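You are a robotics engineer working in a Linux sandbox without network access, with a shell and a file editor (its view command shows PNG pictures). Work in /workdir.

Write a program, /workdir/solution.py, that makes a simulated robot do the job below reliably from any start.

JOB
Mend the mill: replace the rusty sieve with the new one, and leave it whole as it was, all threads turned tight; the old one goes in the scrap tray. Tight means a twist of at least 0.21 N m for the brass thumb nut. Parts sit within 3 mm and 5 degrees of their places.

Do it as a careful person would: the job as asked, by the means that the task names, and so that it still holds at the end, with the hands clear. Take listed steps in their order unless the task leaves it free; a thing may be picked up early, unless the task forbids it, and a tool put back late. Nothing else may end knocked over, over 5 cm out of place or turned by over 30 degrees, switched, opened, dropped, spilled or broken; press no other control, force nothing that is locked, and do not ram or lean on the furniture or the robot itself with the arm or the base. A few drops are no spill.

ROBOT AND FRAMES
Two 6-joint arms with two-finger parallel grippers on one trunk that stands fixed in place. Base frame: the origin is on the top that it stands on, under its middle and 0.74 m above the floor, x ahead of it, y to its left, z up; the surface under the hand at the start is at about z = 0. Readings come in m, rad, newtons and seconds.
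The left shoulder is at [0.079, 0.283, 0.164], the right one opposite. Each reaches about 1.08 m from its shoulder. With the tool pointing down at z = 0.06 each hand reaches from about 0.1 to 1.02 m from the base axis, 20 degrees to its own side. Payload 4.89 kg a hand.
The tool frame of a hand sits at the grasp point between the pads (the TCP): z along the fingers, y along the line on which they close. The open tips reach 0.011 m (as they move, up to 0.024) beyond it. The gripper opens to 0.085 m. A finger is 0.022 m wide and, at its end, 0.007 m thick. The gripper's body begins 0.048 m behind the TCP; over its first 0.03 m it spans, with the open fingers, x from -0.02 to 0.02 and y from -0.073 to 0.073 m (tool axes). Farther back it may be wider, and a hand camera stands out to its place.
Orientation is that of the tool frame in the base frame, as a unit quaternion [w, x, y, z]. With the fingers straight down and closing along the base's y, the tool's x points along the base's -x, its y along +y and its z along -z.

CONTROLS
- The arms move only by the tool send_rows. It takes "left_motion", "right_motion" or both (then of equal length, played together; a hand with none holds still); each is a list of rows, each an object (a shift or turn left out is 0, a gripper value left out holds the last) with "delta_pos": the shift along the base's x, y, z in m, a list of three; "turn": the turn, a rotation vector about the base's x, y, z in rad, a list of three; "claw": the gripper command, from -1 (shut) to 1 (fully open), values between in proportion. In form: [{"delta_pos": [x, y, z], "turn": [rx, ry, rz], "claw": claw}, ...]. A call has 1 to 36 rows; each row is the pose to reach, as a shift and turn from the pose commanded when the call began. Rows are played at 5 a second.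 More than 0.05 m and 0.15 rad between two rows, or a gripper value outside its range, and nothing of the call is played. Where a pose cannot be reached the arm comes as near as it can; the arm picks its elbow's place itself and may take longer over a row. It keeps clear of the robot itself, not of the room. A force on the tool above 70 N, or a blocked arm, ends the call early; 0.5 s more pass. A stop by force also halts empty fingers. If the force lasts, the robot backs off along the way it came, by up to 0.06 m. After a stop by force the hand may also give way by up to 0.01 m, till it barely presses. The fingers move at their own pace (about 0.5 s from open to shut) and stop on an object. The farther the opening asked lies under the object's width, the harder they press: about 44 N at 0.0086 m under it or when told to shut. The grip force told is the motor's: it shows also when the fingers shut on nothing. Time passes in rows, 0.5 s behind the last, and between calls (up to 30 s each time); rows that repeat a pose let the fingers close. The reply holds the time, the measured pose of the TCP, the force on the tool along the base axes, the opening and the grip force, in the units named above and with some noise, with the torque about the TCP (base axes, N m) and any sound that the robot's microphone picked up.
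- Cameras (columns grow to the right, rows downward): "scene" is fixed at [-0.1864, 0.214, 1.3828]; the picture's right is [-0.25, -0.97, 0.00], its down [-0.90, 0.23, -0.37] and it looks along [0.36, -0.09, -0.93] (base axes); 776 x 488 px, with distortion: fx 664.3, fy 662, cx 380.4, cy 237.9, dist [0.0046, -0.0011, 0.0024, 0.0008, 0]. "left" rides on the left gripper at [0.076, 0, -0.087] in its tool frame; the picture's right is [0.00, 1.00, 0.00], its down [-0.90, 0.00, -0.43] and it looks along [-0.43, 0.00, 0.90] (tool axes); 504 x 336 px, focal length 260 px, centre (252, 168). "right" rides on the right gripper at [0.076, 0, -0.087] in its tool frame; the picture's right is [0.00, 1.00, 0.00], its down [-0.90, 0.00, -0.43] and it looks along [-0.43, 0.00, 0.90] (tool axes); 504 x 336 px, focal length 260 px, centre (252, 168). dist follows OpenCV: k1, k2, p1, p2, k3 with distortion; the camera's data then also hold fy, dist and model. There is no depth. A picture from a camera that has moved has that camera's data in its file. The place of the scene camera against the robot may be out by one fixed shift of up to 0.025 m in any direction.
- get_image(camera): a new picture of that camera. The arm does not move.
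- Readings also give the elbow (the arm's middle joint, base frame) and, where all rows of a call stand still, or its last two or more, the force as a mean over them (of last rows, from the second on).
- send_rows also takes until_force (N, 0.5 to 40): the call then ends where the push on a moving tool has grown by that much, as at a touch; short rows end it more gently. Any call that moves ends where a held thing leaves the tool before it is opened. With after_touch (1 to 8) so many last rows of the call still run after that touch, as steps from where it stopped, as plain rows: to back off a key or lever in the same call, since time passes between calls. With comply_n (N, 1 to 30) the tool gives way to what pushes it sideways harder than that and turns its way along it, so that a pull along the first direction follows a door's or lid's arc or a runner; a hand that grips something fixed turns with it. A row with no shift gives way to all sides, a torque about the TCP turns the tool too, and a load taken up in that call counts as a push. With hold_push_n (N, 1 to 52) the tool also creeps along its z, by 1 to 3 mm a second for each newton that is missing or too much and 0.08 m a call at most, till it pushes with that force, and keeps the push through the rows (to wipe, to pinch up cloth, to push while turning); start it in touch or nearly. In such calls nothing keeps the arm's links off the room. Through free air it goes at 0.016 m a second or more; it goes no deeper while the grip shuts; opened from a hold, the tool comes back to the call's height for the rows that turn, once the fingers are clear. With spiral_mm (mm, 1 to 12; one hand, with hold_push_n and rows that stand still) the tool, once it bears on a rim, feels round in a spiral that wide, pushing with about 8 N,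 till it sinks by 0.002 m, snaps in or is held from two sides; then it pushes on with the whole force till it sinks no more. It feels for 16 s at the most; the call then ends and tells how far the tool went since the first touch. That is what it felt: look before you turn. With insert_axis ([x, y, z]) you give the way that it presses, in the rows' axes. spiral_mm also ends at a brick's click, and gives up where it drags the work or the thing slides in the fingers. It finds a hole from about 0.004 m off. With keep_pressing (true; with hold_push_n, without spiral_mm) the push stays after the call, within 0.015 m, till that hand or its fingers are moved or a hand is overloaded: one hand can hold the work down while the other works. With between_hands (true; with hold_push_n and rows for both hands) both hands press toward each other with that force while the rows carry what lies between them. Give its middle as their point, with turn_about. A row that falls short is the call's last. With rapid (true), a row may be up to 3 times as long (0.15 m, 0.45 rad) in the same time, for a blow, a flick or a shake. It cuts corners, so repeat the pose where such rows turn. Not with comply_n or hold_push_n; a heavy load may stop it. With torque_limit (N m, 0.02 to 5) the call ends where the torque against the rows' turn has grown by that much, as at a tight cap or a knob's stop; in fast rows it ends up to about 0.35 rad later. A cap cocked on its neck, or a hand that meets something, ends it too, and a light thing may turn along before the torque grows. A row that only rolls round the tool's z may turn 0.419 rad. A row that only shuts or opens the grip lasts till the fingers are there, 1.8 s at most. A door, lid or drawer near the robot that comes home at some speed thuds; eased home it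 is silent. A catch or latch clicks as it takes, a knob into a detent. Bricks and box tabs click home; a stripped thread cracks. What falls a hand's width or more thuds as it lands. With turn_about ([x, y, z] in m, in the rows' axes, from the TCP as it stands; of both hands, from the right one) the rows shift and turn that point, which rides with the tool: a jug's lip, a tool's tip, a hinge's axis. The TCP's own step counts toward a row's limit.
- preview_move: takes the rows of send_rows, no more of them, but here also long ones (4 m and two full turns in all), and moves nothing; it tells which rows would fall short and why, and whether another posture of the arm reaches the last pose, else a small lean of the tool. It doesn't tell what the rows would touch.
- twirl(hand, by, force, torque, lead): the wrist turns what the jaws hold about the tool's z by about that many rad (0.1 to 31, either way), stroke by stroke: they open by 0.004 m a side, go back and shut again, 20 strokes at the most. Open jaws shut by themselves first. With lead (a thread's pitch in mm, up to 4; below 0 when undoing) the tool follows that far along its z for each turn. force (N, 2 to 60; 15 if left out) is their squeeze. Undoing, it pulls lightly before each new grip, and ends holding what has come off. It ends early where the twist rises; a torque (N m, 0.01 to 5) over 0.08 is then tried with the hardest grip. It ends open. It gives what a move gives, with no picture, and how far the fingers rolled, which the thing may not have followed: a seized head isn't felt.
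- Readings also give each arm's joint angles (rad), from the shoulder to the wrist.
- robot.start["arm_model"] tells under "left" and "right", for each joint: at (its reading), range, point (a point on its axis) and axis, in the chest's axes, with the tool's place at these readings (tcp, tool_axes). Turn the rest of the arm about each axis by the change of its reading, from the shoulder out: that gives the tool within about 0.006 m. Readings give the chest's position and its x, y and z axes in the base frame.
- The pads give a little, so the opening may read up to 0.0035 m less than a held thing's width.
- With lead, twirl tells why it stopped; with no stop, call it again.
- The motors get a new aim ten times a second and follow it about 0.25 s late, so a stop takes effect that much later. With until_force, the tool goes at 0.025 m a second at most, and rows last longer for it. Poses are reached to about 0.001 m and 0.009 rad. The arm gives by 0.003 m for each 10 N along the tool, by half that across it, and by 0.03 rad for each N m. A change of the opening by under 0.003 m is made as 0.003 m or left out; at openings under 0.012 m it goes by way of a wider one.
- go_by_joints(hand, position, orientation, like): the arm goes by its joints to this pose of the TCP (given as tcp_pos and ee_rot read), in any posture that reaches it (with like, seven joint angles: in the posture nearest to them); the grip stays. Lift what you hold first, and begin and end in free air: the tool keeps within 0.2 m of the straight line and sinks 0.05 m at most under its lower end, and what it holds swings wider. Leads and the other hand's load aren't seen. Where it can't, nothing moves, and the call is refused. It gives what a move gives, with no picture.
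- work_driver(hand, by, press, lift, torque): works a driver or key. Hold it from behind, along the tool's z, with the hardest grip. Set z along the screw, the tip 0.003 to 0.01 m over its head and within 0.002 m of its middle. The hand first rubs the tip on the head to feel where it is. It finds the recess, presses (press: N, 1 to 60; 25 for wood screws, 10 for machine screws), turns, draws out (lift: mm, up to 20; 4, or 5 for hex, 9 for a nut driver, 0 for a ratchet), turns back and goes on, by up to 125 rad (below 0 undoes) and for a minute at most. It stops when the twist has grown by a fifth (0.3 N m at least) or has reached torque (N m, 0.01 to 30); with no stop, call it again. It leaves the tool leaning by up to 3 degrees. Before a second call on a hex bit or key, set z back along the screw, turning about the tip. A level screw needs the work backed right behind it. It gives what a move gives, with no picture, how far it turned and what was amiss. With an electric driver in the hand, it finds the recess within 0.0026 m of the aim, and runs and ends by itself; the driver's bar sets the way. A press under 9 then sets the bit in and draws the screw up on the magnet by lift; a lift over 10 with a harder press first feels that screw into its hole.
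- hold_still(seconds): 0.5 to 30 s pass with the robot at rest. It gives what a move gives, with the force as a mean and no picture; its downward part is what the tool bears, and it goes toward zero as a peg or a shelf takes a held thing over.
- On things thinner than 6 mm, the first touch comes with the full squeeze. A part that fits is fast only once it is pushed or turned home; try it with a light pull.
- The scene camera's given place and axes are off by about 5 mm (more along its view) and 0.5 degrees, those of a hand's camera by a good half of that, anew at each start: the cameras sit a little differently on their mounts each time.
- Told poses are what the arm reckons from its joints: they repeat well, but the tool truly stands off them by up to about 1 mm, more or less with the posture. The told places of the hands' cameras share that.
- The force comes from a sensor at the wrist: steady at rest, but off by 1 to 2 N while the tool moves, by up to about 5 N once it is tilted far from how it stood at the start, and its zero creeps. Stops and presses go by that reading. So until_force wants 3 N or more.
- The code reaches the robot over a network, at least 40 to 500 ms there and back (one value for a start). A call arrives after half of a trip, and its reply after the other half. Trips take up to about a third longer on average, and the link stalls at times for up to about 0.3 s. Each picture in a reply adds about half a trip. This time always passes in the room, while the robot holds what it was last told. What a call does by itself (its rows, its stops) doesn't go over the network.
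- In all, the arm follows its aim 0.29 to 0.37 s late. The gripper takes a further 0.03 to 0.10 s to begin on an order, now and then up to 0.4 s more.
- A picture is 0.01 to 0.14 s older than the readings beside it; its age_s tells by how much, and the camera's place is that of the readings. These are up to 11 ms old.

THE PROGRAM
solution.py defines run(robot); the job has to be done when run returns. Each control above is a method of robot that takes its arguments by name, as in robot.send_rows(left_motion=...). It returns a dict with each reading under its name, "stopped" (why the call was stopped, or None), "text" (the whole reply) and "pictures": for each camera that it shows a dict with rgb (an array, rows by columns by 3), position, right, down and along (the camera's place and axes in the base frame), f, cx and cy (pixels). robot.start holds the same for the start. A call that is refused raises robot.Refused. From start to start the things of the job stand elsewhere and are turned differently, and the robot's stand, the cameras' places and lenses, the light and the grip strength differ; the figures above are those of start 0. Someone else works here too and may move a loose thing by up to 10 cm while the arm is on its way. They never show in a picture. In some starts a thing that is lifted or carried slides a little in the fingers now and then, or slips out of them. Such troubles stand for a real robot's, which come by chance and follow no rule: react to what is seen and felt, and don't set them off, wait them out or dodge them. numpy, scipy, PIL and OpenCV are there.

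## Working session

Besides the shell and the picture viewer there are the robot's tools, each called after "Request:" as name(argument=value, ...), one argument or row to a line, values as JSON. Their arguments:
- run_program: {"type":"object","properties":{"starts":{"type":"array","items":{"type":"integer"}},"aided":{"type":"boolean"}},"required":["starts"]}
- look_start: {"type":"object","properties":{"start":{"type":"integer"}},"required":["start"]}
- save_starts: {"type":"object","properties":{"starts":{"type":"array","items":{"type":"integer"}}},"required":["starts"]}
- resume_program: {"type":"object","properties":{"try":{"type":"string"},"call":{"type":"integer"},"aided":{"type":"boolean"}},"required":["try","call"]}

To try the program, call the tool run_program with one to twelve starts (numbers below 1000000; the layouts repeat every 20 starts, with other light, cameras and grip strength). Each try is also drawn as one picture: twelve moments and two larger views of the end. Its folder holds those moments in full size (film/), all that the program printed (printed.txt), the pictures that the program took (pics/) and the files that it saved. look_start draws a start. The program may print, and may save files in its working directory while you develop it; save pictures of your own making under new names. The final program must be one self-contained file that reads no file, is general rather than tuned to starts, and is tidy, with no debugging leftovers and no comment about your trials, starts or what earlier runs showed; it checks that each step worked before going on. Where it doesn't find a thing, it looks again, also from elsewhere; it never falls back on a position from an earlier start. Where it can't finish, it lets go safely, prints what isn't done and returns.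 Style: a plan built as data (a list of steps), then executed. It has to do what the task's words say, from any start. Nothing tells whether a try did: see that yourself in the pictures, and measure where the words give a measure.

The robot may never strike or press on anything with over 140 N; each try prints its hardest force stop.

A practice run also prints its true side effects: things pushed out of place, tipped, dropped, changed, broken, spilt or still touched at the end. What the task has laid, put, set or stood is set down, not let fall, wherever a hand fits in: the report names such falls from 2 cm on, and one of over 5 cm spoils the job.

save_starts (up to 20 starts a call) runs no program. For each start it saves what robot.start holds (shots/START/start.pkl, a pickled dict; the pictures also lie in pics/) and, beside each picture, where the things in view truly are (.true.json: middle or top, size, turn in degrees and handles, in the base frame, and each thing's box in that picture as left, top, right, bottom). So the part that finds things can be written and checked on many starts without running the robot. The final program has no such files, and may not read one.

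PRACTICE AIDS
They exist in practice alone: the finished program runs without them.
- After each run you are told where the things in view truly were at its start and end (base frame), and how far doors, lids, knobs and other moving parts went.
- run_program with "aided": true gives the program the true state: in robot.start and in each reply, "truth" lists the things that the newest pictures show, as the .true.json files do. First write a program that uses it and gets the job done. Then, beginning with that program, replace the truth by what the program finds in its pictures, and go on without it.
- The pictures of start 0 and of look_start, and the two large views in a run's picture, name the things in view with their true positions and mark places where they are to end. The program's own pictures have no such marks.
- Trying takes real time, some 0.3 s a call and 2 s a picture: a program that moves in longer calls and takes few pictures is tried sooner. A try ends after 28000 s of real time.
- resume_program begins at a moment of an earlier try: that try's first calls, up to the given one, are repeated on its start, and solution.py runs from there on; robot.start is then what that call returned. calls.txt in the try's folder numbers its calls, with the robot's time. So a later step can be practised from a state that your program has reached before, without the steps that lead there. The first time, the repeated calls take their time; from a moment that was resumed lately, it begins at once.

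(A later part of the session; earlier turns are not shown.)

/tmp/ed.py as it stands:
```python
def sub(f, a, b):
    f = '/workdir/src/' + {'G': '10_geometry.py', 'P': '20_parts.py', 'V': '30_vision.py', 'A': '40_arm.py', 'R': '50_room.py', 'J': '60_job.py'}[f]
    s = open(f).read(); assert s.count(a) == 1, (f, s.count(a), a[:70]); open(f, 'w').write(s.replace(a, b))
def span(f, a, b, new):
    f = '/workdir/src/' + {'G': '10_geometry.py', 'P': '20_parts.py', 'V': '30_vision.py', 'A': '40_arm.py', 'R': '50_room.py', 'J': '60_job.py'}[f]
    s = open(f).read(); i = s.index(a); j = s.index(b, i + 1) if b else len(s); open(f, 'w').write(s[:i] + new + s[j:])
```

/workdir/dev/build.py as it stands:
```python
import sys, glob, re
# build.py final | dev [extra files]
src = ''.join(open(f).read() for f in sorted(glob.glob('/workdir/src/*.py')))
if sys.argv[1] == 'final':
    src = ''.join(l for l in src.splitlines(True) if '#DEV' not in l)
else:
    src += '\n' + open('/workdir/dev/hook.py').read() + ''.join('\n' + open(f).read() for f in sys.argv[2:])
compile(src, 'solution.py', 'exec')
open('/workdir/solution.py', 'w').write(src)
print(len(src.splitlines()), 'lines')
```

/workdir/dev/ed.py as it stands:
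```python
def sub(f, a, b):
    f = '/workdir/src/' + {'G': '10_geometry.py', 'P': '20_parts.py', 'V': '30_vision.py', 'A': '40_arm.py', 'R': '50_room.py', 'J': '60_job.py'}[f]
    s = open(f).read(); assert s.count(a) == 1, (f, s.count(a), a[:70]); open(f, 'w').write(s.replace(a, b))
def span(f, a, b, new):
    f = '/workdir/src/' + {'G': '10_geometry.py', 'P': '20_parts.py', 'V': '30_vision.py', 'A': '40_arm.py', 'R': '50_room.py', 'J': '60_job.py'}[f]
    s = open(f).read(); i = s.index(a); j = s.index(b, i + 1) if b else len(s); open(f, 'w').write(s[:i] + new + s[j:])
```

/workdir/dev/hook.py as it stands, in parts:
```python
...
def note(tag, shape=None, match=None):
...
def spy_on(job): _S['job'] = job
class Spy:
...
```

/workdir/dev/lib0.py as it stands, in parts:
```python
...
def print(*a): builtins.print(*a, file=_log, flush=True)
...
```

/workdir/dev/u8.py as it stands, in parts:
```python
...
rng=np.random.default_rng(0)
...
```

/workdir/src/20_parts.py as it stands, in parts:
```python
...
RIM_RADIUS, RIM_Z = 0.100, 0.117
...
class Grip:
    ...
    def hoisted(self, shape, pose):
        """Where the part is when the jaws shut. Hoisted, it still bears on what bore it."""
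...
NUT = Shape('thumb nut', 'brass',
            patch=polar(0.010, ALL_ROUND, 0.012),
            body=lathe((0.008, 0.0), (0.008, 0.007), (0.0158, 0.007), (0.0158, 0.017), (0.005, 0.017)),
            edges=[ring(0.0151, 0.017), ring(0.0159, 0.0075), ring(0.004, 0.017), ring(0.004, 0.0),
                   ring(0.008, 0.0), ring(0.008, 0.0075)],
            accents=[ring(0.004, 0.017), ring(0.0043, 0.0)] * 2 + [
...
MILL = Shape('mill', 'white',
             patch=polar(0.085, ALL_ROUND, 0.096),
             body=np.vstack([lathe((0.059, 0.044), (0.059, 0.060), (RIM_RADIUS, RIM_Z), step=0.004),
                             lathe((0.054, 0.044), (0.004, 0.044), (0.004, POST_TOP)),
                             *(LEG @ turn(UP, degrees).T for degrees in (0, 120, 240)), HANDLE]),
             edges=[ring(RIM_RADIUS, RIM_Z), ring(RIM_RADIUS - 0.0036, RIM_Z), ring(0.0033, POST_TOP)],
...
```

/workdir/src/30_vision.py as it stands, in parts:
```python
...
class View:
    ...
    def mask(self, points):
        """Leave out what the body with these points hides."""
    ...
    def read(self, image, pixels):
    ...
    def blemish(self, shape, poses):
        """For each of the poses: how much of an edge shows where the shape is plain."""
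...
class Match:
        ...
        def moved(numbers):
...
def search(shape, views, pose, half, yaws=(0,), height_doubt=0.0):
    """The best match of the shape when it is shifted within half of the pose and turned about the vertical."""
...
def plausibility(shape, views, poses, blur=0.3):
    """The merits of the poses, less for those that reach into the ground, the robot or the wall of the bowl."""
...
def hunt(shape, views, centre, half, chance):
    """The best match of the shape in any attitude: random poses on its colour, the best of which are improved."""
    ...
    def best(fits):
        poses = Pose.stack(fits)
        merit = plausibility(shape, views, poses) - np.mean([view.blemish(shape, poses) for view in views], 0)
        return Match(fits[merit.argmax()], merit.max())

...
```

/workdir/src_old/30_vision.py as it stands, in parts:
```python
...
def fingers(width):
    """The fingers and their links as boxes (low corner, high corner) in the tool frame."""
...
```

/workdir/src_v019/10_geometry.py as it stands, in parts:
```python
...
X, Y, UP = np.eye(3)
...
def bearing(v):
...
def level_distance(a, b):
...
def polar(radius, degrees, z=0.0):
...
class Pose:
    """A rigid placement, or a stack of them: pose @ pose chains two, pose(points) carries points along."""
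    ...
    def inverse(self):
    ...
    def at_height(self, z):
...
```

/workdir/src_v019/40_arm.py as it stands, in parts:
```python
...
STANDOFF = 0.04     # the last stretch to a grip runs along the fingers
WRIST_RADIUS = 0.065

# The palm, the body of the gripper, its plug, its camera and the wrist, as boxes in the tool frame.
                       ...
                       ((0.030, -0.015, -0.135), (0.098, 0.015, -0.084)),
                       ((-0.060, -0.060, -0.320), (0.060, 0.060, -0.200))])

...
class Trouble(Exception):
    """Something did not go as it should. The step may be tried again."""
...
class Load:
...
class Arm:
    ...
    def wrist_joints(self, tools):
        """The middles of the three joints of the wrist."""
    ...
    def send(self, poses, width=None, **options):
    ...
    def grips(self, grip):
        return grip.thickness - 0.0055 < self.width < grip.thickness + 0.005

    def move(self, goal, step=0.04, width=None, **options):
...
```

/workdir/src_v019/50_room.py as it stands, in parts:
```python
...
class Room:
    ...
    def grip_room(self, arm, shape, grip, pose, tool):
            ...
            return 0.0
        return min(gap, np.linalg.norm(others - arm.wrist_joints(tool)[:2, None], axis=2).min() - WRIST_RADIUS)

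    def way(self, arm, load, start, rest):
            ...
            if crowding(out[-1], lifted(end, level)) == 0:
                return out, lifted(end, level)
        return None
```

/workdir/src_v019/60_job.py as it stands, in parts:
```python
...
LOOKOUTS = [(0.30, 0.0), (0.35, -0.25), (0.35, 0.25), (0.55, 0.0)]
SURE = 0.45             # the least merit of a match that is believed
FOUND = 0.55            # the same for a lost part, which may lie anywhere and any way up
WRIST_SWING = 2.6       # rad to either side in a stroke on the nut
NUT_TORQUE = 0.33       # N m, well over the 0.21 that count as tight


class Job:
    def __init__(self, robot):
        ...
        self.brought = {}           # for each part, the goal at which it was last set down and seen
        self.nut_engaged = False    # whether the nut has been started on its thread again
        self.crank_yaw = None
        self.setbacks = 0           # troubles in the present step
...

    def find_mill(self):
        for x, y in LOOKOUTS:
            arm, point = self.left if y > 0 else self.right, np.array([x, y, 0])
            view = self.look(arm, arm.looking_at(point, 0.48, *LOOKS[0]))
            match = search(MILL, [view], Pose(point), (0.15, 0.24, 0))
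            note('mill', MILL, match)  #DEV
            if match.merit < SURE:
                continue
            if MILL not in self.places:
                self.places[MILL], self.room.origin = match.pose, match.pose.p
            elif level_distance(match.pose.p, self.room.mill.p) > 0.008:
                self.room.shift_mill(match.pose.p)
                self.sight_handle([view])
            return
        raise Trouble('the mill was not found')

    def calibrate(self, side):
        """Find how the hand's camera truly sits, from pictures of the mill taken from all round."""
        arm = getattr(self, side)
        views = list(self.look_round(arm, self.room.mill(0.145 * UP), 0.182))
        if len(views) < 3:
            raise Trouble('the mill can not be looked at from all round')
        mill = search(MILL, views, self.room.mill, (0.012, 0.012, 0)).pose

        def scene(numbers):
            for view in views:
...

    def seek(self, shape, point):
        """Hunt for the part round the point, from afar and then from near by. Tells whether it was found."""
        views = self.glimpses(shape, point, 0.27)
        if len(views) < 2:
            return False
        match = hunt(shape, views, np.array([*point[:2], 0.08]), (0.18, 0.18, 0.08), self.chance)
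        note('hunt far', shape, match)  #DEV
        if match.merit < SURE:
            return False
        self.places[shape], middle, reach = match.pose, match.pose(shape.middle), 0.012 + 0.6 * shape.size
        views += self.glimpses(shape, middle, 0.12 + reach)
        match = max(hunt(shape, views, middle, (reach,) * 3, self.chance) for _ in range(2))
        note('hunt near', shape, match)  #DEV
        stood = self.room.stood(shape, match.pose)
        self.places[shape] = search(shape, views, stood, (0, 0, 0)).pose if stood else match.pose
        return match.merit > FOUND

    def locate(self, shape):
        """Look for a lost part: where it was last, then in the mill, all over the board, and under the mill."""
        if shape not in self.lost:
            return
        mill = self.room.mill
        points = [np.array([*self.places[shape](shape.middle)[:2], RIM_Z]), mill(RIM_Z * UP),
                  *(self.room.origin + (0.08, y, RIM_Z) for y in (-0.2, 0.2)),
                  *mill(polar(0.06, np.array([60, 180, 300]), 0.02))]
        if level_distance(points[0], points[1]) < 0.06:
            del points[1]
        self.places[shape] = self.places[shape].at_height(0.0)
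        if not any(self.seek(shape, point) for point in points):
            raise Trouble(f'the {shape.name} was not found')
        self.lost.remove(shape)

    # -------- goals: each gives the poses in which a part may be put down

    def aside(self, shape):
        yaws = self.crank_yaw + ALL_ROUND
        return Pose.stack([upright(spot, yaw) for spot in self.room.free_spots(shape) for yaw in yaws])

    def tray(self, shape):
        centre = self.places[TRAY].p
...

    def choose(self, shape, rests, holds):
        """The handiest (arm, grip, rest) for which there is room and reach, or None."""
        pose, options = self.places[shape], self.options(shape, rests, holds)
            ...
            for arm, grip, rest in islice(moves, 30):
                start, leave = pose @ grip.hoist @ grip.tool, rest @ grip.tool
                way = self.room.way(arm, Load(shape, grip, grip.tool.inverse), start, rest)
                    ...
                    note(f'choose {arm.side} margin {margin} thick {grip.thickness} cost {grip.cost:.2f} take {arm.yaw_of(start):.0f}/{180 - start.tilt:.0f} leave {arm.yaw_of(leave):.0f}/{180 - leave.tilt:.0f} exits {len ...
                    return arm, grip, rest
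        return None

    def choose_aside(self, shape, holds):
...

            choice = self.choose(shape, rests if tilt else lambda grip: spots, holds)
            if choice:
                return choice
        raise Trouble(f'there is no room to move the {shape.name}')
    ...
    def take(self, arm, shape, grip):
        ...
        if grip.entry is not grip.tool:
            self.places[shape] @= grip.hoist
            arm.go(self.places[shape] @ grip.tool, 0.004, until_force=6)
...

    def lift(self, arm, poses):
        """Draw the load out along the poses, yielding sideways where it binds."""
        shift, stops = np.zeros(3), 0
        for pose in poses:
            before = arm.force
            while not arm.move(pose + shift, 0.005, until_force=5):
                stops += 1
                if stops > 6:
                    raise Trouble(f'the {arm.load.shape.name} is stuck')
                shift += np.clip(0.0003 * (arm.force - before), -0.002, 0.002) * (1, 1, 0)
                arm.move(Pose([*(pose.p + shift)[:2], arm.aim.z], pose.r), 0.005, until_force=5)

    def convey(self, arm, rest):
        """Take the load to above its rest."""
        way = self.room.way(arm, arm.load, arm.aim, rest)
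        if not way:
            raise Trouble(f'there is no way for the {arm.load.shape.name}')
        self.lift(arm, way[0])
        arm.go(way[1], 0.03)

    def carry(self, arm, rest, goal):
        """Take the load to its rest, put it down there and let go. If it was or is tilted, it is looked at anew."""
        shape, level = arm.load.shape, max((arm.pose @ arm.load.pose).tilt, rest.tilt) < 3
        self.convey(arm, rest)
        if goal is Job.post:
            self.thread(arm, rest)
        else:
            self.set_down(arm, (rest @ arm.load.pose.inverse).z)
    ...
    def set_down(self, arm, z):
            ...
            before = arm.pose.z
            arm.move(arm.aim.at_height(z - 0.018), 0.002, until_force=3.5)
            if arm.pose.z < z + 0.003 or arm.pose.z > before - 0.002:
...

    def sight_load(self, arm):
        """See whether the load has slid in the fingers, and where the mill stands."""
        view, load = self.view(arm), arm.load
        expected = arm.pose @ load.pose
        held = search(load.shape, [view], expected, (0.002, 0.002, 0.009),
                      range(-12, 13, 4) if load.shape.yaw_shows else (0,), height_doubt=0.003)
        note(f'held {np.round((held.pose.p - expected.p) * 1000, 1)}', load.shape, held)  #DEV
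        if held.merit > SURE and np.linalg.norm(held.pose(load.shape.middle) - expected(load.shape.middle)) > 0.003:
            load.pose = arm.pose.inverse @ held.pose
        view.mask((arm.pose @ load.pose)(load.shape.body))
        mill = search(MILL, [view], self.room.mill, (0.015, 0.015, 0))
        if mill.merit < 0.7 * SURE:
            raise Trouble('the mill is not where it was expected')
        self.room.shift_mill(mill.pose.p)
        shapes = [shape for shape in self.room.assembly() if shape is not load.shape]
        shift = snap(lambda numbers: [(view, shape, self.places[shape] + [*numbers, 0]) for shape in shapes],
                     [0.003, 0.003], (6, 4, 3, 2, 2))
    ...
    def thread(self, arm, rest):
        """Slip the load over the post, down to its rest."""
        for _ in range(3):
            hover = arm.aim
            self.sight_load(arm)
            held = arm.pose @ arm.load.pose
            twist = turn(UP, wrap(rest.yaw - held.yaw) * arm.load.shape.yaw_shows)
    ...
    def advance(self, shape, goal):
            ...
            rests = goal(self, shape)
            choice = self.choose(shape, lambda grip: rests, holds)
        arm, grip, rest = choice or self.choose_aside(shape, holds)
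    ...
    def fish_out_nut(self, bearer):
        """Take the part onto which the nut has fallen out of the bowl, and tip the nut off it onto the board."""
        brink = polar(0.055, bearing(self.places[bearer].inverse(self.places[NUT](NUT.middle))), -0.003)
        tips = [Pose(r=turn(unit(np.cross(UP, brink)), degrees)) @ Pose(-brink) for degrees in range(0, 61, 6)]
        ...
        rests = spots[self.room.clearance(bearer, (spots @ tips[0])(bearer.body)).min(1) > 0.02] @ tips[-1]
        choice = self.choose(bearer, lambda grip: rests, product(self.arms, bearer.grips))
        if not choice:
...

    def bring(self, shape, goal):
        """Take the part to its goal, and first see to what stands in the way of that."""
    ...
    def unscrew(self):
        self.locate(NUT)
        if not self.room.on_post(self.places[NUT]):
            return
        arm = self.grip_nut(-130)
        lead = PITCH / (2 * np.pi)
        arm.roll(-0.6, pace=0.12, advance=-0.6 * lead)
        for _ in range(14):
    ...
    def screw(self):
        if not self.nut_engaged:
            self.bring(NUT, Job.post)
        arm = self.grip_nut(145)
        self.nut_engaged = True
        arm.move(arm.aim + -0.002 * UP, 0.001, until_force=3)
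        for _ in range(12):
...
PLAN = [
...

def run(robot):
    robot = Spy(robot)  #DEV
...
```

```bash
cd /workdir && cat > /tmp/e.py <<'E'
exec(open('/workdir/dev/ed.py').read())
sub('V',"""        merit = plausibility(shape, views, poses) - np.mean([view.blemish(shape, poses) for view in views], 0)
""","""        blemish = np.mean([view.blemish(shape, poses) for view in views], 0)
        merit = plausibility(shape, views, poses) - np.maximum(blemish, 0)
""")
sub('A',"WRIST_RADIUS = 0.065\n","HEADROOM = 0.02     # a load is carried this much higher than needed, in case it slides in the fingers\nWRIST_RADIUS = 0.065\n")
sub('A',"((-0.060, -0.060, -0.320), (0.060, 0.060, -0.200))","((-0.070, -0.070, -0.320), (0.070, 0.070, -0.190))")
sub('A',"return grip.thickness - 0.0055 < self.width","return max(grip.thickness - 0.0055, 0.0005) < self.width")
sub('R',"        return min(gap, np.linalg.norm(others - arm.wrist_joints(tool)[:2, None], axis=2).min() - WRIST_RADIUS)",
"""        joints = arm.wrist_joints(tool + -0.015 * UP)[:2, None]
        return min(gap, np.linalg.norm(others - joints, axis=2).min() - WRIST_RADIUS)""")
sub('R',"                return out, lifted(end, level)","                return [*out[:-1], lifted(out[-1], level + HEADROOM)], lifted(end, level + HEADROOM)")
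span('J',"SURE = 0.45","WRIST_SWING","""SURE = 0.45             # the least merit of a match that is believed
MILL_SURE = 0.6         # the same for the mill
FOUND = 0.55            # the same for a lost part, which may lie anywhere and any way up
CERTAIN = 0.7           # with this merit, the search for a lost part goes no further
""")
span('J',"    def find_mill(self):","    def calibrate",'''    def find_mill(self):
        for x, y in LOOKOUTS:
            arm, point = self.left if y > 0 else self.right, np.array([x, y, 0])
            view = self.look(arm, arm.looking_at(point, 0.48, *LOOKS[0]))
            match = search(MILL, [view], Pose(point), (0.15, 0.24, 0))
            note('mill', MILL, match)  #DEV
            if match.merit > MILL_SURE:
                self.places[MILL], self.room.origin = match.pose, match.pose.p
                return
        raise Trouble('the mill was not found')

    def check_mill(self):
        """See that the mill still stands, and follow it if it was moved."""
        centre = self.room.mill(RIM_Z * UP)
        for view in self.look_round(self.right, centre, 0.38):
            match = search(MILL, [view], self.room.mill, (0.12, 0.12, 0))
            note('mill', MILL, match)  #DEV
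            if match.merit > MILL_SURE:
                if level_distance(match.pose.p, centre) > 0.008:
                    self.room.shift_mill(match.pose.p)
                    self.sight_handle([view])
                return
        raise Trouble('the mill does not stand where it stood')

''')
span('J',"    def seek(self","    # -------- goals",'''    def seek(self, shape, point):
        """The best match of the part round the point, hunted for from afar and then from near by."""
        views = self.glimpses(shape, point, 0.27)
        if len(views) < 2:
            return Match(Pose(), 0.0)
        match = hunt(shape, views, np.array([*point[:2], 0.08]), (0.18, 0.18, 0.08), self.chance)
        note('hunt far', shape, match)  #DEV
        if match.merit < SURE:
            return match
        self.places[shape], middle, reach = match.pose, match.pose(shape.middle), 0.012 + 0.6 * shape.size
        near = self.glimpses(shape, middle, 0.12 + reach)
        views += near
        match = max(hunt(shape, views, middle, (reach,) * 3, self.chance) for _ in range(2))
        note('hunt near', shape, match)  #DEV
        stood = self.room.stood(shape, match.pose)
        return Match(search(shape, views, stood, (0, 0, 0)).pose if stood else match.pose, match.merit * bool(near))

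    def locate(self, shape):
        """Look for a lost part: where it was last, then in the mill, all over the board, and under the mill."""
        if shape not in self.lost:
            return
        mill, last = self.room.mill, self.places[shape].at_height(0.0)
        points = [np.array([*last(shape.middle)[:2], RIM_Z]), mill(RIM_Z * UP),
                  *(self.room.origin + (0.08, y, RIM_Z) for y in (-0.2, 0.2)),
                  *mill(polar(0.06, np.array([60, 180, 300]), 0.02))]
        if level_distance(points[0], points[1]) < 0.06:
            del points[1]
        best = Match(last, FOUND)
        for point in points:
            self.places[shape] = best.pose
            best = max(best, self.seek(shape, point))
            if best.merit > CERTAIN:
                break
        self.places[shape] = best.pose
        if best.pose is last:
            raise Trouble(f'the {shape.name} was not found')
        self.lost.remove(shape)

''')
sub('J','''    def choose(self, shape, rests, holds):
        """The handiest (arm, grip, rest) for which there is room and reach, or None."""''','''    def choices(self, shape, rests, holds):
        """The (arm, grip, rest) for which there is room and reach, roomiest and handiest first."""''')
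sub('J',"start, leave = pose @ grip.hoist @ grip.tool, rest @ grip.tool","start, leave = grip.hoisted(shape, pose) @ grip.tool, rest @ grip.tool")
sub('J',"""                    return arm, grip, rest
        return None
""","""                    yield arm, grip, rest
""")
sub('J',"choice = self.choose(shape, rests if tilt else lambda grip: spots, holds)\n            if choice:\n","for choice in self.choices(shape, rests if tilt else lambda grip: spots, holds):\n")
sub('J',"choice = self.choose(shape, lambda grip: rests, holds)","choice = next(self.choices(shape, lambda grip: rests, holds), None)")
sub('J',"self.places[shape] @= grip.hoist","self.places[shape] = grip.hoisted(shape, self.places[shape])")
span('J',"    def lift(self","    def carry",'''    def lift(self, arm, poses):
        """Draw the load out along the poses. Where it binds or takes the mill along, go back and yield sideways."""
        shift, stops = np.zeros(3), 0
        for pose in poses:
            start, before = arm.aim + -shift, arm.force
            while not arm.move(pose + shift, 0.005, until_force=5) or arm.force[2] < before[2] - 4.5:
                note(f'lift binds {arm.force - before}')  #DEV
                stops += 1
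                shift += np.clip(0.0003 * (arm.force - before), -0.002, 0.002) * (1, 1, 0)
                arm.move(start + shift, 0.005, until_force=10)
                before = arm.force
                if stops > 5:
                    raise Trouble(f'the {arm.load.shape.name} is stuck')

    def convey(self, arm, rest):
        """Take the load to above its rest. It is looked at once it is up, and lifted further if it has slid."""
        for _ in range(4):
            way = self.room.way(arm, arm.load, arm.aim, rest)
            if not way:
                break
            if len(way[0]) == 1 and way[0][0].z < arm.aim.z + 0.005:
                return arm.go(way[1], 0.03)
            self.lift(arm, way[0])
            self.sight_load(arm)
        raise Trouble(f'there is no way for the {arm.load.shape.name}')

''')
sub('J',"z - 0.018), 0.002","z - 0.013), 0.002")
span('J',"    def sight_load(self","        mill = search(MILL, [view], self.room.mill, (0.015",'''    def sight_load(self, arm):
        """See whether the load has slid in the fingers. Gives the picture, with the load masked."""
        view, load = self.view(arm), arm.load
        expected = arm.pose @ load.pose
        held = search(load.shape, [view], expected + -0.012 * UP, (0.002, 0.002, 0.018),
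                      range(-12, 13, 4) if load.shape.yaw_shows else (0,), height_doubt=0.003)
        note(f'held {np.round((held.pose.p - expected.p) * 1000, 1)}', load.shape, held)  #DEV
        if held.merit > SURE and np.linalg.norm(held.pose(load.shape.middle) - expected(load.shape.middle)) > 0.003:
            load.pose = arm.pose.inverse @ held.pose
        view.mask((arm.pose @ load.pose)(load.shape.body))
        return view

    def sight_post(self, arm):
        """With the load hovering over the post, see just where both are."""
        view = self.sight_load(arm)
''')
sub('J',"if mill.merit < 0.7 * SURE:","if mill.merit < SURE:")
sub('J',"if shape is not load.shape]\n        shift = snap","if shape is not arm.load.shape]\n        shift = snap")
sub('J',"""        for _ in range(3):
            hover = arm.aim
            self.sight_load(arm)
""","""        arm.move(arm.aim + -HEADROOM * UP, 0.005, until_force=4)
        for _ in range(3):
            hover = arm.aim
            self.sight_post(arm)
""")
span('J',"        choice = self.choose(bearer","    def bring",'''        for arm, grip, rest in self.choices(bearer, lambda grip: rests, product(self.arms, bearer.grips)):
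            spot = rest @ tips[-1].inverse
            if self.room.way(arm, Load(bearer, grip, grip.tool.inverse), pose @ grip.tool, spot @ tips[0]):
                break
        else:
            raise Trouble(f'there is no room to tip the nut off the {bearer.name}')
        self.take(arm, bearer, grip)
        self.lost.add(NUT)
        self.convey(arm, spot @ tips[0])
        self.places[NUT] = spot
        if not arm.move(spot @ tips[0] @ arm.load.pose.inverse, 0.01, until_force=5):
            arm.go(arm.aim + 0.004 * UP)
        level = arm.aim
        tools = [level @ arm.load.pose @ tips[0].inverse @ tip @ arm.load.pose.inverse for tip in tips]
        arm.send(tools + tools[-1:] * 5, until_force=8)
        arm.go(arm.aim + 0.03 * UP, 0.005)
        arm.go(level + 0.08 * UP, 0.01)
        self.lay_aside(arm)

''')
sub('J',"        brink = polar(0.055, bearing(self.places[bearer].inverse(self.places[NUT](NUT.middle))), -0.003)","        pose = self.places[bearer]\n        brink = polar(0.055, bearing(pose.inverse(self.places[NUT](NUT.middle))), -0.003)")
sub('J',"        self.nut_engaged = False    # whether the nut has been started on its thread again\n","")
sub('J',"""        if not self.nut_engaged:
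            self.bring(NUT, Job.post)
        arm = self.grip_nut(145)
        self.nut_engaged = True
""","""        self.locate(NUT)
        if not self.room.on_post(self.places[NUT]):
            self.brought.pop(NUT, None)
            self.bring(NUT, Job.post)
        arm = self.grip_nut(145)
""")
span('J',"def run(robot):",None,'''def attempt(job, title, action, *arguments):
    """Do one step of the plan, starting it anew after each trouble. Tells whether it got done."""
    for job.setbacks in range(ATTEMPTS):
        try:
            if job.setbacks and MILL in job.places:
                job.check_mill()
            action(job, *arguments)
            return True
        except (Trouble, job.robot.Refused) as trouble:
            print(f'{title}: {trouble}')
            note(f'!!!!! {title}: {trouble}')  #DEV
            with suppress(Trouble, job.robot.Refused):
                job.let_go()
    return False


def run(robot):
    robot = Spy(robot)  #DEV
    job = Job(robot)
    spy_on(job)  #DEV
    for number, step in enumerate(PLAN):
        note(f'===== {step[0]}')  #DEV
        if not attempt(job, *step):
            with suppress(Trouble, robot.Refused):
                job.park()
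            print('Not done:', '; '.join(title for title, *_ in PLAN[number:]))
            return
    print('The mill is mended.')
''')
E
python3 /tmp/e.py && python3 dev/build.py dev && grep -n "choose(" src/*.py dev/u4.py; cat dev/u4.py | head -30; for f in runs/01[789]_start*/log.txt; do grep -A3 "confirm" $f | grep -c "{'until_force': 5} stopped"; done | tr '\n' ' '
```

```text
1626 lines
exec(open('/workdir/dev/off.py').read())
H=lambda j,s:list(product(j.arms,s.grips))
def show(j,tag,shape):
    t=time.time()
    try: arm,g,rest=j.choose_aside(shape,H(j,shape))
    except Trouble as e: print(tag,'FAIL',f'{time.time()-t:.1f}s'); return
    P=j.places[shape]; a,b=P@g.hoist@g.tool,rest@g.tool
    w=j.room.way(arm,Load(shape,g,g.tool.inverse),a,rest)
    print(tag,arm.side,f'thick {g.thickness} cost {g.cost:.2f} entry {180-(P@g.entry).tilt:.0f} take {arm.yaw_of(a):.0f}/{180-a.tilt:.0f}',f'leave {arm.yaw_of(b):.0f}/{180-b.tilt:.0f}',(rest.p-j.room.origin)*1000,round(rest.tilt),'room',round(j.room.grip_room(arm,shape,g,P,P@g.entry),4),round(j.room.grip_room(arm,shape,g,rest,rest@g.tool),4),'exits',len(w[0]),f'{time.time()-t:.1f}s')
def lying(shape,p,yaw,tilt,spin=0):
    T=Pose(r=turn(UP,yaw)@turn(Y,tilt)@turn(UP,spin)); return T+np.r_[p[:2]-T(shape.middle)[:2],BOARD_Z-T(shape.body)[:,2].min()]
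if __name__=='__main__':
  rng=np.random.default_rng(0)
  for k in range(6):
    j=fakejob(); o=j.room.origin
    j.places[CRANK]=upright(o+[0.14,-0.25,0.012],-90); j.places[NUT]=Pose(o+[0.12,-0.12,0.012]); j.places[OLD_SIEVE]=Pose(j.places[TRAY].p)
    j.places[NEW_SIEVE]=lying(NEW_SIEVE,o+polar(rng.uniform(0.15,0.2),rng.uniform(90,120)),rng.uniform(0,360),152)
    show(j,'upside-down sieve',NEW_SIEVE)
0 0 0 0 0 0 0 0 0 1 0 0 0 0 0 0 2 0 1 1 0 0 0 0 2 0 1 4 
```

```bash
cd /workdir && cat > dev/drop_sieves.py <<'E'
def DROP_PLAN(rng):
    return {('rusty sieve', 'off'): round(rng.uniform(0.01, 0.15), 3), ('new sieve', 'on'): round(rng.uniform(0.01, 0.15), 3)}
del PLAN[10:]
E
cat > dev/drop_nut.py <<'E'
def DROP_PLAN(rng):
    plan = {('thumb nut', ['on', 'off'][rng.integers(2)]): round(rng.uniform(0.008, 0.09), 3)}
    if rng.random() < 0.4: plan['crank', ['on', 'off'][rng.integers(2)]] = round(rng.uniform(0.01, 0.16), 3)
    return plan
E
sed -i 's/P@g.hoist@g.tool/g.hoisted(shape,P)@g.tool/' dev/u4.py; timeout 400 python3 dev/u8.py 2>&1 | cut -c1-150 | sed 's/  */ /g'; python3 dev/build.py dev dev/drop.py dev/drop_sieves.py
```

```text
nominal nut right thick 0.032 cost 0.00 entry 0 take 0/0 leave 0/0 [ 120. -120. 12.] 0 room 0.0135 0.0101 exits 1 0.6s
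nominal crank left thick 0.02 cost 0.00 entry 0 take -90/0 leave -60/0 [120. 260. 12.] 0 room 0.0113 0.03 exits 1 0.3s
upside-down sieve left thick 0.004 cost 3.35 entry 30 take 93/30 leave -15/60 [ 41.55 225.8 38.96] 30 room 0.0073 0.03 exits 1 0.8s
upside-down sieve left thick 0.004 cost 3.35 entry 30 take 70/30 leave -15/60 [ 41.55 225.8 38.96] 30 room 0.0068 0.03 exits 1 0.6s
upside-down sieve left thick 0.004 cost 3.35 entry 34 take -51/34 leave -30/60 [ 43. 225.2 39. ] 30 room 0.0071 0.03 exits 1 0.6s
upside-down sieve left thick 0.004 cost 3.35 entry 30 take 79/30 leave -15/60 [ 41.55 225.8 38.96] 30 room 0.0135 0.03 exits 1 0.6s
upside-down sieve left thick 0.004 cost 3.35 entry 34 take -31/34 leave -30/60 [ 43. 225.2 39. ] 30 room 0.0174 0.03 exits 1 0.8s
sieve in bowl 100 left thick 0.004 cost 3.62 entry 27 take -170/27 leave -30/60 [ 43. 225.2 39. ] 30 room 0.0009 0.03 exits 3 4.6s
sieve in bowl -100 left thick 0.004 cost 3.62 entry 27 take -10/27 leave 0/60 [ 40. 226. 39.] 30 room 0.0009 0.03 exits 3 6.4s
sieve in bowl 180 left thick 0.004 cost 3.75 entry 14 take -90/14 leave -30/60 [ 43. 225.2 39. ] 30 room 0.0009 0.03 exits 3 4.5s
sieve in bowl 20 left thick 0.004 cost 3.62 entry 27 take -70/27 leave -150/60 [137. 265.2 39. ] 30 room 0.0009 0.03 exits 3 4.4s
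crank on side right thick 0.02 cost 0.30 entry 56 take 15/56 leave -60/60 [ 160. -260. 12.] 0 room 0.0101 0.0108 exits 1 0.2s
crank on side right thick 0.02 cost 0.40 entry 41 take 45/41 leave 30/50 [ 138.04 -232.68 31.93] 25 room 0.0097 0.03 exits 1 0.2s
crank on side right thick 0.02 cost 0.30 entry 56 take 42/56 leave -90/60 [ 160. -240. 12.] 0 room 0.0259 0.03 exits 1 0.2s
crank on side right thick 0.02 cost 0.30 entry 56 take 67/56 leave -90/60 [ 160. -240. 12.] 0 room 0.03 0.03 exits 1 0.2s
crank on side right thick 0.02 cost 0.40 entry 41 take 140/41 leave 90/50 [ 160. -285.36 31.92] 25 room 0.0131 0.03 exits 1 0.2s
crank on side right thick 0.02 cost 0.40 entry 63 take 113/63 leave 90/60 [ 160. -220. 12.] 0 room 0.0014 0.03 exits 1 0.2s
nut on sieve 0 right thick 0.032 cost 0.40 entry 0 take -10/0 leave 0/0 [ 100. -180. 12.] 0 room 0.003 0.0053 exits 1 6.8s
nut on sieve 180 right thick 0.032 cost 0.70 entry 15 take 159/15 leave 90/15 [ 100. -180. 29.] 180 room 0.0009 0.01 exits 1 17.0s
nut on sieve 180 right thick 0.032 cost 0.70 entry 15 take 26/15 leave 30/15 [ 100. -180. 29.] 180 room 0.0016 0.0014 exits 1 16.2s
nut on sieve 44 FAIL 31.9s
nut on sieve 135 right thick 0.032 cost 0.90 entry 0 take 140/0 leave 60/45 [ 104.25 -172.64 27.8 ] 90 room 0.0057 0.0067 exits 1 10.2s
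nut on blade 0 right thick 0.032 cost 0.70 entry 15 take -8/15 leave -0/15 [ 120. -140. 12.] 0 room 0.0076 0.0196 exits 3 1.9s
nut on blade 180 FAIL 6.9s
nut on blade 135 FAIL 6.9s
nut by mill 0.13 180 right thick 0.032 cost 1.00 entry 60 take -90/60 leave 60/50 [ 156.01 -166.92 24.37] 70 room 0.0068 0.0095 exits 1 2.2s
nut by mill 0.09 0 right thick 0.032 cost 0.50 entry 30 take -47/30 leave 0/30 [ 120. -120. 12.] 0 room 0.007 0.0061 exits 3 1.9s
nut by mill 0.09 180 right thick 0.032 cost 1.00 entry 60 take -64/60 leave 60/50 [ 156.01 -166.92 24.37] 70 room 0.0087 0.0095 exits 1 2.1s
nut by mill 0.05 0 FAIL 35.2s
nut by mill 0.05 180 FAIL 16.3s
1663 lines
```

Request:
run_program(
  starts=[44,45,46,47,48,49,50,51],
  aided=true,
)

```text
start 44: the program ran to its end; ended at 1043 s after 462 calls; force stops 1, the hardest at 70 N; side effects: none; picture: runs/022_start44/film.png
truly, at the start (base frame, m): vegetable mill bowl middle [0.266, 0.062, 0.085], turned -89.0 degrees; new sieve middle [0.194, 0.226, 0.024], turned -89.0 degrees; mill crank middle [0.243, 0.02, 0.114], turned -89.0 degrees; brass thumb nut middle [0.243, 0.037, 0.146], turned -89.0 degrees; rusty sieve middle [0.243, 0.037, 0.06], turned -89.0 degrees; scrap top [0.222, -0.188, 0.016], turned -89.0 degrees; leaflet middle [0.594, 0.041, 0.133], turned -91.0 degrees; mill board middle [0.303, 0.038, 0.006], turned -89.0 degrees
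truly, at the end (base frame, m): vegetable mill bowl middle [0.482, 0.133, 0.076], turned -66.0 degrees; new sieve middle [0.403, 0.011, 0.024], turned -128.0 degrees; mill crank middle [0.351, 0.278, 0.072], turned -58.0 degrees; brass thumb nut middle [0.382, -0.149, 0.021], turned 30.0 degrees; rusty sieve middle [0.231, -0.19, 0.028], turned -82.0 degrees; nutcracker lever middle [0.807, -0.465, 0.286], turned to 0.0 degrees (shut 0.0, open 77.0); cheese mill middle [0.835, -0.288, 0.245], turned 90.0 degrees
truly, parts that move: nutcracker lever turns from 0 (shut) to 77 (open) degrees: 0 at the start, 0 to 0 on the way, 0 at the end
put the rusty sieve in the scrap tray: the rusty sieve slipped out of the fingers
seat the new sieve: the new sieve slipped out of the fingers
seat the new sieve: the right hand was held up on its way
seat the new sieve: the mill does not stand where it stood
seat the new sieve: the mill does not stand where it stood
seat the new sieve: the mill does not stand where it stood
seat the new sieve: the mill does not stand where it stood
seat the new sieve: the mill does not stand where it stood
seat the new sieve: the mill does not stand where it stood
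Not done: seat the new sieve

start 45: the program ran to its end; ended at 992 s after 467 calls; force stops 0; side effects: none; picture: runs/022_start45/film.png
truly, at the start (base frame, m): vegetable mill bowl middle [0.267, 0.079, 0.085], turned -91.0 degrees; new sieve middle [0.202, 0.247, 0.024], turned -91.0 degrees; mill crank middle [0.242, 0.039, 0.114], turned -91.0 degrees; brass thumb nut middle [0.242, 0.056, 0.146], turned -91.0 degrees; rusty sieve middle [0.242, 0.056, 0.06], turned -91.0 degrees; leaflet middle [0.599, 0.098, 0.133], turned -89.0 degrees; spinner lid middle [0.897, 0.01, 0.243], turned to -0.0 degrees (shut 0.0, open 95.0); cheese mill presser middle [0.825, -0.3, 0.352], slid to -0.0 (shut 0.0, open 0.038); cheese mill crank middle [0.842, -0.295, 0.28], turned to -0.0 degrees (shut 0.0, open 360.0); cheese mill lid middle [0.846, -0.3, 0.383], turned to -0.0 degrees (shut 0.0, open 100.0); cheese dish middle [0.835, -0.2, 0.14], turned 90.0 degrees; salad spinner middle [0.887, 0.01, 0.174], turned 90.0 degrees; spinner basket middle [0.895, 0.01, 0.164], turned to -0.0 degrees (shut 0.0, open 360.0); cheese mill middle [0.835, -0.288, 0.245], turned 90.0 degrees; mill board middle [0.302, 0.055, 0.006], turned -91.0 degrees
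truly, at the end (base frame, m): vegetable mill bowl middle [0.267, 0.078, 0.085], turned -90.0 degrees; new sieve middle [0.244, 0.055, 0.06], turned 69.0 degrees; mill crank middle [0.373, 0.293, 0.072], turned -60.0 degrees; brass thumb nut middle [0.363, -0.134, 0.021], turned 14.0 degrees; rusty sieve middle [0.216, -0.172, 0.028], turned 0.0 degrees; scrap top [0.212, -0.168, 0.016], turned -91.0 degrees; mill board middle [0.302, 0.055, 0.006], turned -91.0 degrees; scrap tray middle [0.212, -0.168, 0.021], turned -91.0 degrees; leaflet middle [0.599, 0.098, 0.133], turned -89.0 degrees
truly, parts that move: spinner lid turns from 0 (shut) to 95 (open) degrees: -0 at the start, -0 to -0 on the way, -0 at the end; cheese mill presser slides from 0 (shut) to 38 (open) mm: -0 at the start, -0 to -0 on the way, -0 at the end; cheese mill crank turns from 0 (shut) to 360 (open) degrees: -0 at the start, -0 to -0 on the way, -0 at the end; cheese mill lid turns from 0 (shut) to 100 (open) degrees: -0 at the start, -0 to -0 on the way, -0 at the end; spinner basket turns from 0 (shut) to 360 (open) degrees: -0 at the start, -0 to -0 on the way, -0 at the end; nutcracker lever turns from 0 (shut) to 77 (open) degrees: 0 at the start, 0 to 0 on the way, 0 at the end
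put the rusty sieve in the scrap tray: the rusty sieve slipped out of the fingers
put the rusty sieve in the scrap tray: the rusty sieve slipped out of the fingers
seat the new sieve: the new sieve slipped out of the fingers
The mill is mended.

start 46: the program ran to its end; ended at 1385 s after 707 calls; force stops 0; side effects: none; picture: runs/022_start46/film.png
truly, at the start (base frame, m): vegetable mill bowl middle [0.261, 0.035, 0.085], turned -92.0 degrees; new sieve middle [0.198, 0.203, 0.024], turned -92.0 degrees; mill crank middle [0.236, -0.005, 0.114], turned -92.0 degrees; brass thumb nut middle [0.236, 0.012, 0.146], turned -92.0 degrees; rusty sieve middle [0.236, 0.012, 0.06], turned -92.0 degrees; scrap top [0.203, -0.212, 0.016], turned -92.0 degrees; leaflet middle [0.614, 0.077, 0.133], turned -90.0 degrees; mill board middle [0.296, 0.01, 0.006], turned -92.0 degrees; spinner lid middle [0.897, 0.01, 0.243], turned to -0.0 degrees (shut 0.0, open 95.0); cheese mill middle [0.835, -0.288, 0.245], turned 90.0 degrees; salad spinner middle [0.887, 0.01, 0.174], turned 90.0 degrees; spinner basket middle [0.895, 0.01, 0.164], turned to -0.0 degrees (shut 0.0, open 360.0)
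truly, at the end (base frame, m): vegetable mill bowl middle [0.261, 0.033, 0.085], turned -93.0 degrees; new sieve middle [0.221, 0.06, 0.075], turned 130.0 degrees; mill crank middle [0.344, -0.26, 0.072], turned -123.0 degrees; brass thumb nut middle [0.351, -0.106, 0.021], turned 39.0 degrees; rusty sieve middle [0.206, -0.214, 0.028], turned -97.0 degrees; scrap top [0.203, -0.212, 0.016], turned -92.0 degrees; nutcracker lever middle [0.807, -0.465, 0.286], turned to 0.0 degrees (shut 0.0, open 77.0)
truly, parts that move: spinner lid turns from 0 (shut) to 95 (open) degrees: -0 at the start, -0 to -0 on the way, -0 at the end; spinner basket turns from 0 (shut) to 360 (open) degrees: -0 at the start, -0 to -0 on the way, -0 at the end; nutcracker lever turns from 0 (shut) to 77 (open) degrees: 0 at the start, 0 to 0 on the way, 0 at the end
put the rusty sieve in the scrap tray: the rusty sieve slipped out of the fingers
seat the new sieve: the new sieve slipped out of the fingers
seat the new sieve: the fingers did not get to the new sieve
seat the new sieve: the fingers did not get to the new sieve
seat the new sieve: the fingers did not get to the new sieve
seat the new sieve: the fingers did not get to the new sieve
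seat the new sieve: the fingers did not get to the new sieve
seat the new sieve: the fingers did not get to the new sieve
seat the new sieve: the fingers did not get to the new sieve
Not done: seat the new sieve

start 47: the program ran to its end; ended at 1679 s after 949 calls; force stops 0; side effects: none; picture: runs/022_start47/film.png
truly, at the start (base frame, m): vegetable mill bowl middle [0.309, 0.02, 0.085], turned -88.0 degrees; new sieve middle [0.234, 0.184, 0.024], turned -88.0 degrees; mill crank middle [0.286, -0.021, 0.114], turned -88.0 degrees; brass thumb nut middle [0.286, -0.004, 0.146], turned -88.0 degrees; rusty sieve middle [0.286, -0.004, 0.06], turned -88.0 degrees; scrap top [0.269, -0.23, 0.016], turned -88.0 degrees; leaflet middle [0.653, 0.01, 0.133], turned -91.0 degrees; cheese mill crank middle [0.892, -0.345, 0.28], turned to -0.0 degrees (shut 0.0, open 360.0); cheese mill middle [0.885, -0.338, 0.245], turned 90.0 degrees
truly, at the end (base frame, m): vegetable mill bowl middle [0.309, 0.021, 0.085], turned -88.0 degrees; new sieve middle [0.255, 0.036, 0.075], turned 177.0 degrees; mill crank middle [0.432, -0.133, 0.072], turned -119.0 degrees; brass thumb nut middle [0.424, -0.219, 0.021], turned 35.0 degrees; rusty sieve middle [0.271, -0.232, 0.028], turned -98.0 degrees; scrap top [0.269, -0.23, 0.016], turned -88.0 degrees; scrap tray middle [0.269, -0.23, 0.021], turned -88.0 degrees
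truly, parts that move: cheese mill crank turns from 0 (shut) to 360 (open) degrees: -0 at the start, -0 to -0 on the way, -0 at the end
put the rusty sieve in the scrap tray: the rusty sieve slipped out of the fingers
seat the new sieve: the new sieve slipped out of the fingers
seat the new sieve: there is no room to move the new sieve
seat the new sieve: there is no room to move the new sieve
seat the new sieve: there is no room to move the new sieve
seat the new sieve: there is no room to move the new sieve
seat the new sieve: there is no room to move the new sieve
seat the new sieve: there is no room to move the new sieve
seat the new sieve: the right hand was held up on its way
Not done: seat the new sieve

start 48: the program ran to its end; ended at 1103 s after 441 calls; force stops 0; side effects: none; picture: runs/022_start48/film.png
truly, at the start (base frame, m): vegetable mill bowl middle [0.316, 0.029, 0.085], turned -87.0 degrees; new sieve middle [0.24, 0.191, 0.024], turned -87.0 degrees; mill crank middle [0.294, -0.013, 0.114], turned -87.0 degrees; brass thumb nut middle [0.294, 0.004, 0.146], turned -87.0 degrees; rusty sieve middle [0.294, 0.004, 0.06], turned -87.0 degrees; scrap top [0.279, -0.222, 0.016], turned -87.0 degrees; leaflet middle [0.667, -0.098, 0.133], turned -90.0 degrees; scrap tray middle [0.279, -0.222, 0.021], turned -87.0 degrees; mill board middle [0.354, 0.006, 0.006], turned -87.0 degrees
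truly, at the end (base frame, m): vegetable mill bowl middle [0.316, 0.03, 0.085], turned -88.0 degrees; new sieve middle [0.293, 0.005, 0.06], turned 177.0 degrees; mill crank middle [0.438, -0.131, 0.072], turned -118.0 degrees; brass thumb nut middle [0.426, -0.213, 0.021], turned 21.0 degrees; rusty sieve middle [0.282, -0.225, 0.028], turned -97.0 degrees; scrap top [0.279, -0.222, 0.016], turned -87.0 degrees; mill board middle [0.354, 0.006, 0.006], turned -87.0 degrees; scrap tray middle [0.279, -0.222, 0.021], turned -87.0 degrees; leaflet middle [0.667, -0.098, 0.133], turned -90.0 degrees
put the rusty sieve in the scrap tray: the rusty sieve slipped out of the fingers
seat the new sieve: the new sieve slipped out of the fingers
seat the new sieve: the fingers did not get the new sieve
The mill is mended.

start 49: the program ran to its end; ended at 800 s after 347 calls; force stops 0; side effects: vm disc old was dropped, not set down; picture: runs/022_start49/film.png
truly, at the start (base frame, m): vegetable mill bowl middle [0.311, 0.046, 0.085], turned -91.0 degrees; new sieve middle [0.245, 0.213, 0.024], turned -91.0 degrees; mill crank middle [0.286, 0.006, 0.114], turned -91.0 degrees; brass thumb nut middle [0.287, 0.023, 0.146], turned -91.0 degrees; rusty sieve middle [0.287, 0.023, 0.06], turned -91.0 degrees; scrap top [0.258, -0.202, 0.016], turned -91.0 degrees; leaflet middle [0.66, -0.123, 0.133], turned -88.0 degrees; mill board middle [0.347, 0.022, 0.006], turned -91.0 degrees; scrap tray middle [0.258, -0.202, 0.021], turned -91.0 degrees
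truly, at the end (base frame, m): vegetable mill bowl middle [0.302, 0.072, 0.085], turned -105.0 degrees; mill crank middle [0.439, -0.249, 0.072], turned -120.0 degrees; brass thumb nut middle [0.404, -0.158, 0.021], turned 21.0 degrees; rusty sieve middle [0.258, 0.006, 0.074], turned 23.0 degrees; scrap top [0.258, -0.202, 0.016], turned -91.0 degrees; scrap tray middle [0.258, -0.202, 0.021], turned -91.0 degrees
put the rusty sieve in the scrap tray: the rusty sieve slipped out of the fingers
put the rusty sieve in the scrap tray: the fingers did not get to the rusty sieve
put the rusty sieve in the scrap tray: the fingers did not get the rusty sieve
put the rusty sieve in the scrap tray: the fingers did not get to the rusty sieve
put the rusty sieve in the scrap tray: there is no room to move the rusty sieve
put the rusty sieve in the scrap tray: there is no room to move the rusty sieve
put the rusty sieve in the scrap tray: there is no room to move the rusty sieve
put the rusty sieve in the scrap tray: there is no room to move the rusty sieve
Not done: put the rusty sieve in the scrap tray; seat the new sieve

start 50: the program ran to its end; ended at 722 s after 356 calls; force stops 0; side effects: none; picture: runs/022_start50/film.png
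truly, at the start (base frame, m): vegetable mill bowl middle [0.315, 0.013, 0.085], turned -88.0 degrees; new sieve middle [0.239, 0.177, 0.024], turned -88.0 degrees; mill crank middle [0.293, -0.028, 0.114], turned -88.0 degrees; brass thumb nut middle [0.292, -0.011, 0.146], turned -88.0 degrees; rusty sieve middle [0.292, -0.011, 0.06], turned -88.0 degrees; leaflet middle [0.666, -0.066, 0.133], turned -90.0 degrees; mill board middle [0.352, -0.009, 0.006], turned -88.0 degrees; cheese mill middle [0.885, -0.338, 0.245], turned 90.0 degrees; spinner crank middle [0.945, 0.007, 0.282], turned to -0.0 degrees (shut 0.0, open 360.0)
truly, at the end (base frame, m): vegetable mill bowl middle [0.316, 0.013, 0.085], turned -87.0 degrees; new sieve middle [0.294, -0.012, 0.06], turned -94.0 degrees; mill crank middle [0.438, -0.145, 0.072], turned -118.0 degrees; brass thumb nut middle [0.429, -0.231, 0.021], turned 26.0 degrees; rusty sieve middle [0.278, -0.24, 0.028], turned -85.0 degrees; mill board middle [0.352, -0.009, 0.006], turned -88.0 degrees; scrap tray middle [0.276, -0.237, 0.021], turned -88.0 degrees; leaflet middle [0.666, -0.066, 0.133], turned -90.0 degrees
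truly, parts that move: spinner crank turns from 0 (shut) to 360 (open) degrees: -0 at the start, -0 to -0 on the way, -0 at the end
put the rusty sieve in the scrap tray: the rusty sieve slipped out of the fingers
seat the new sieve: the new sieve slipped out of the fingers
The mill is mended.

start 51: the program ran to its end; ended at 1129 s after 499 calls; force stops 0; side effects: none; picture: runs/022_start51/film.png
truly, at the start (base frame, m): vegetable mill bowl middle [0.311, 0.049, 0.085], turned -89.0 degrees; new sieve middle [0.241, 0.214, 0.024], turned -89.0 degrees; mill crank middle [0.287, 0.008, 0.114], turned -89.0 degrees; brass thumb nut middle [0.287, 0.025, 0.146], turned -89.0 degrees; rusty sieve middle [0.287, 0.025, 0.06], turned -89.0 degrees; scrap top [0.264, -0.201, 0.016], turned -89.0 degrees; leaflet middle [0.646, -0.024, 0.133], turned -92.0 degrees; cheese mill middle [0.885, -0.338, 0.245], turned 90.0 degrees; cheese dish middle [0.885, -0.25, 0.14], turned 90.0 degrees; scrap tray middle [0.264, -0.201, 0.021], turned -89.0 degrees; mill board middle [0.347, 0.025, 0.006], turned -89.0 degrees; spinner lid middle [0.947, -0.04, 0.243], turned to -0.0 degrees (shut 0.0, open 95.0)
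truly, at the end (base frame, m): vegetable mill bowl middle [0.399, 0.19, 0.074], turned -13.0 degrees; new sieve middle [0.448, 0.298, 0.027], turned 156.0 degrees; mill crank middle [0.436, -0.208, 0.072], turned -119.0 degrees; brass thumb nut middle [0.406, -0.092, 0.021], turned 62.0 degrees; rusty sieve middle [0.267, -0.203, 0.028], turned -110.0 degrees; scrap tray middle [0.264, -0.201, 0.021], turned -89.0 degrees
truly, parts that move: spinner lid turns from 0 (shut) to 95 (open) degrees: -0 at the start, -0 to -0 on the way, -0 at the end
lay the crank aside: the crank slipped out of the fingers
put the rusty sieve in the scrap tray: the rusty sieve slipped out of the fingers
seat the new sieve: the new sieve slipped out of the fingers
seat the new sieve: the new sieve slipped out of the fingers
seat the new sieve: the mill does not stand where it stood
seat the new sieve: the mill does not stand where it stood
seat the new sieve: the mill does not stand where it stood
seat the new sieve: the mill does not stand where it stood
seat the new sieve: the mill does not stand where it stood
seat the new sieve: the mill does not stand where it stood
Not done: seat the new sieve
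```

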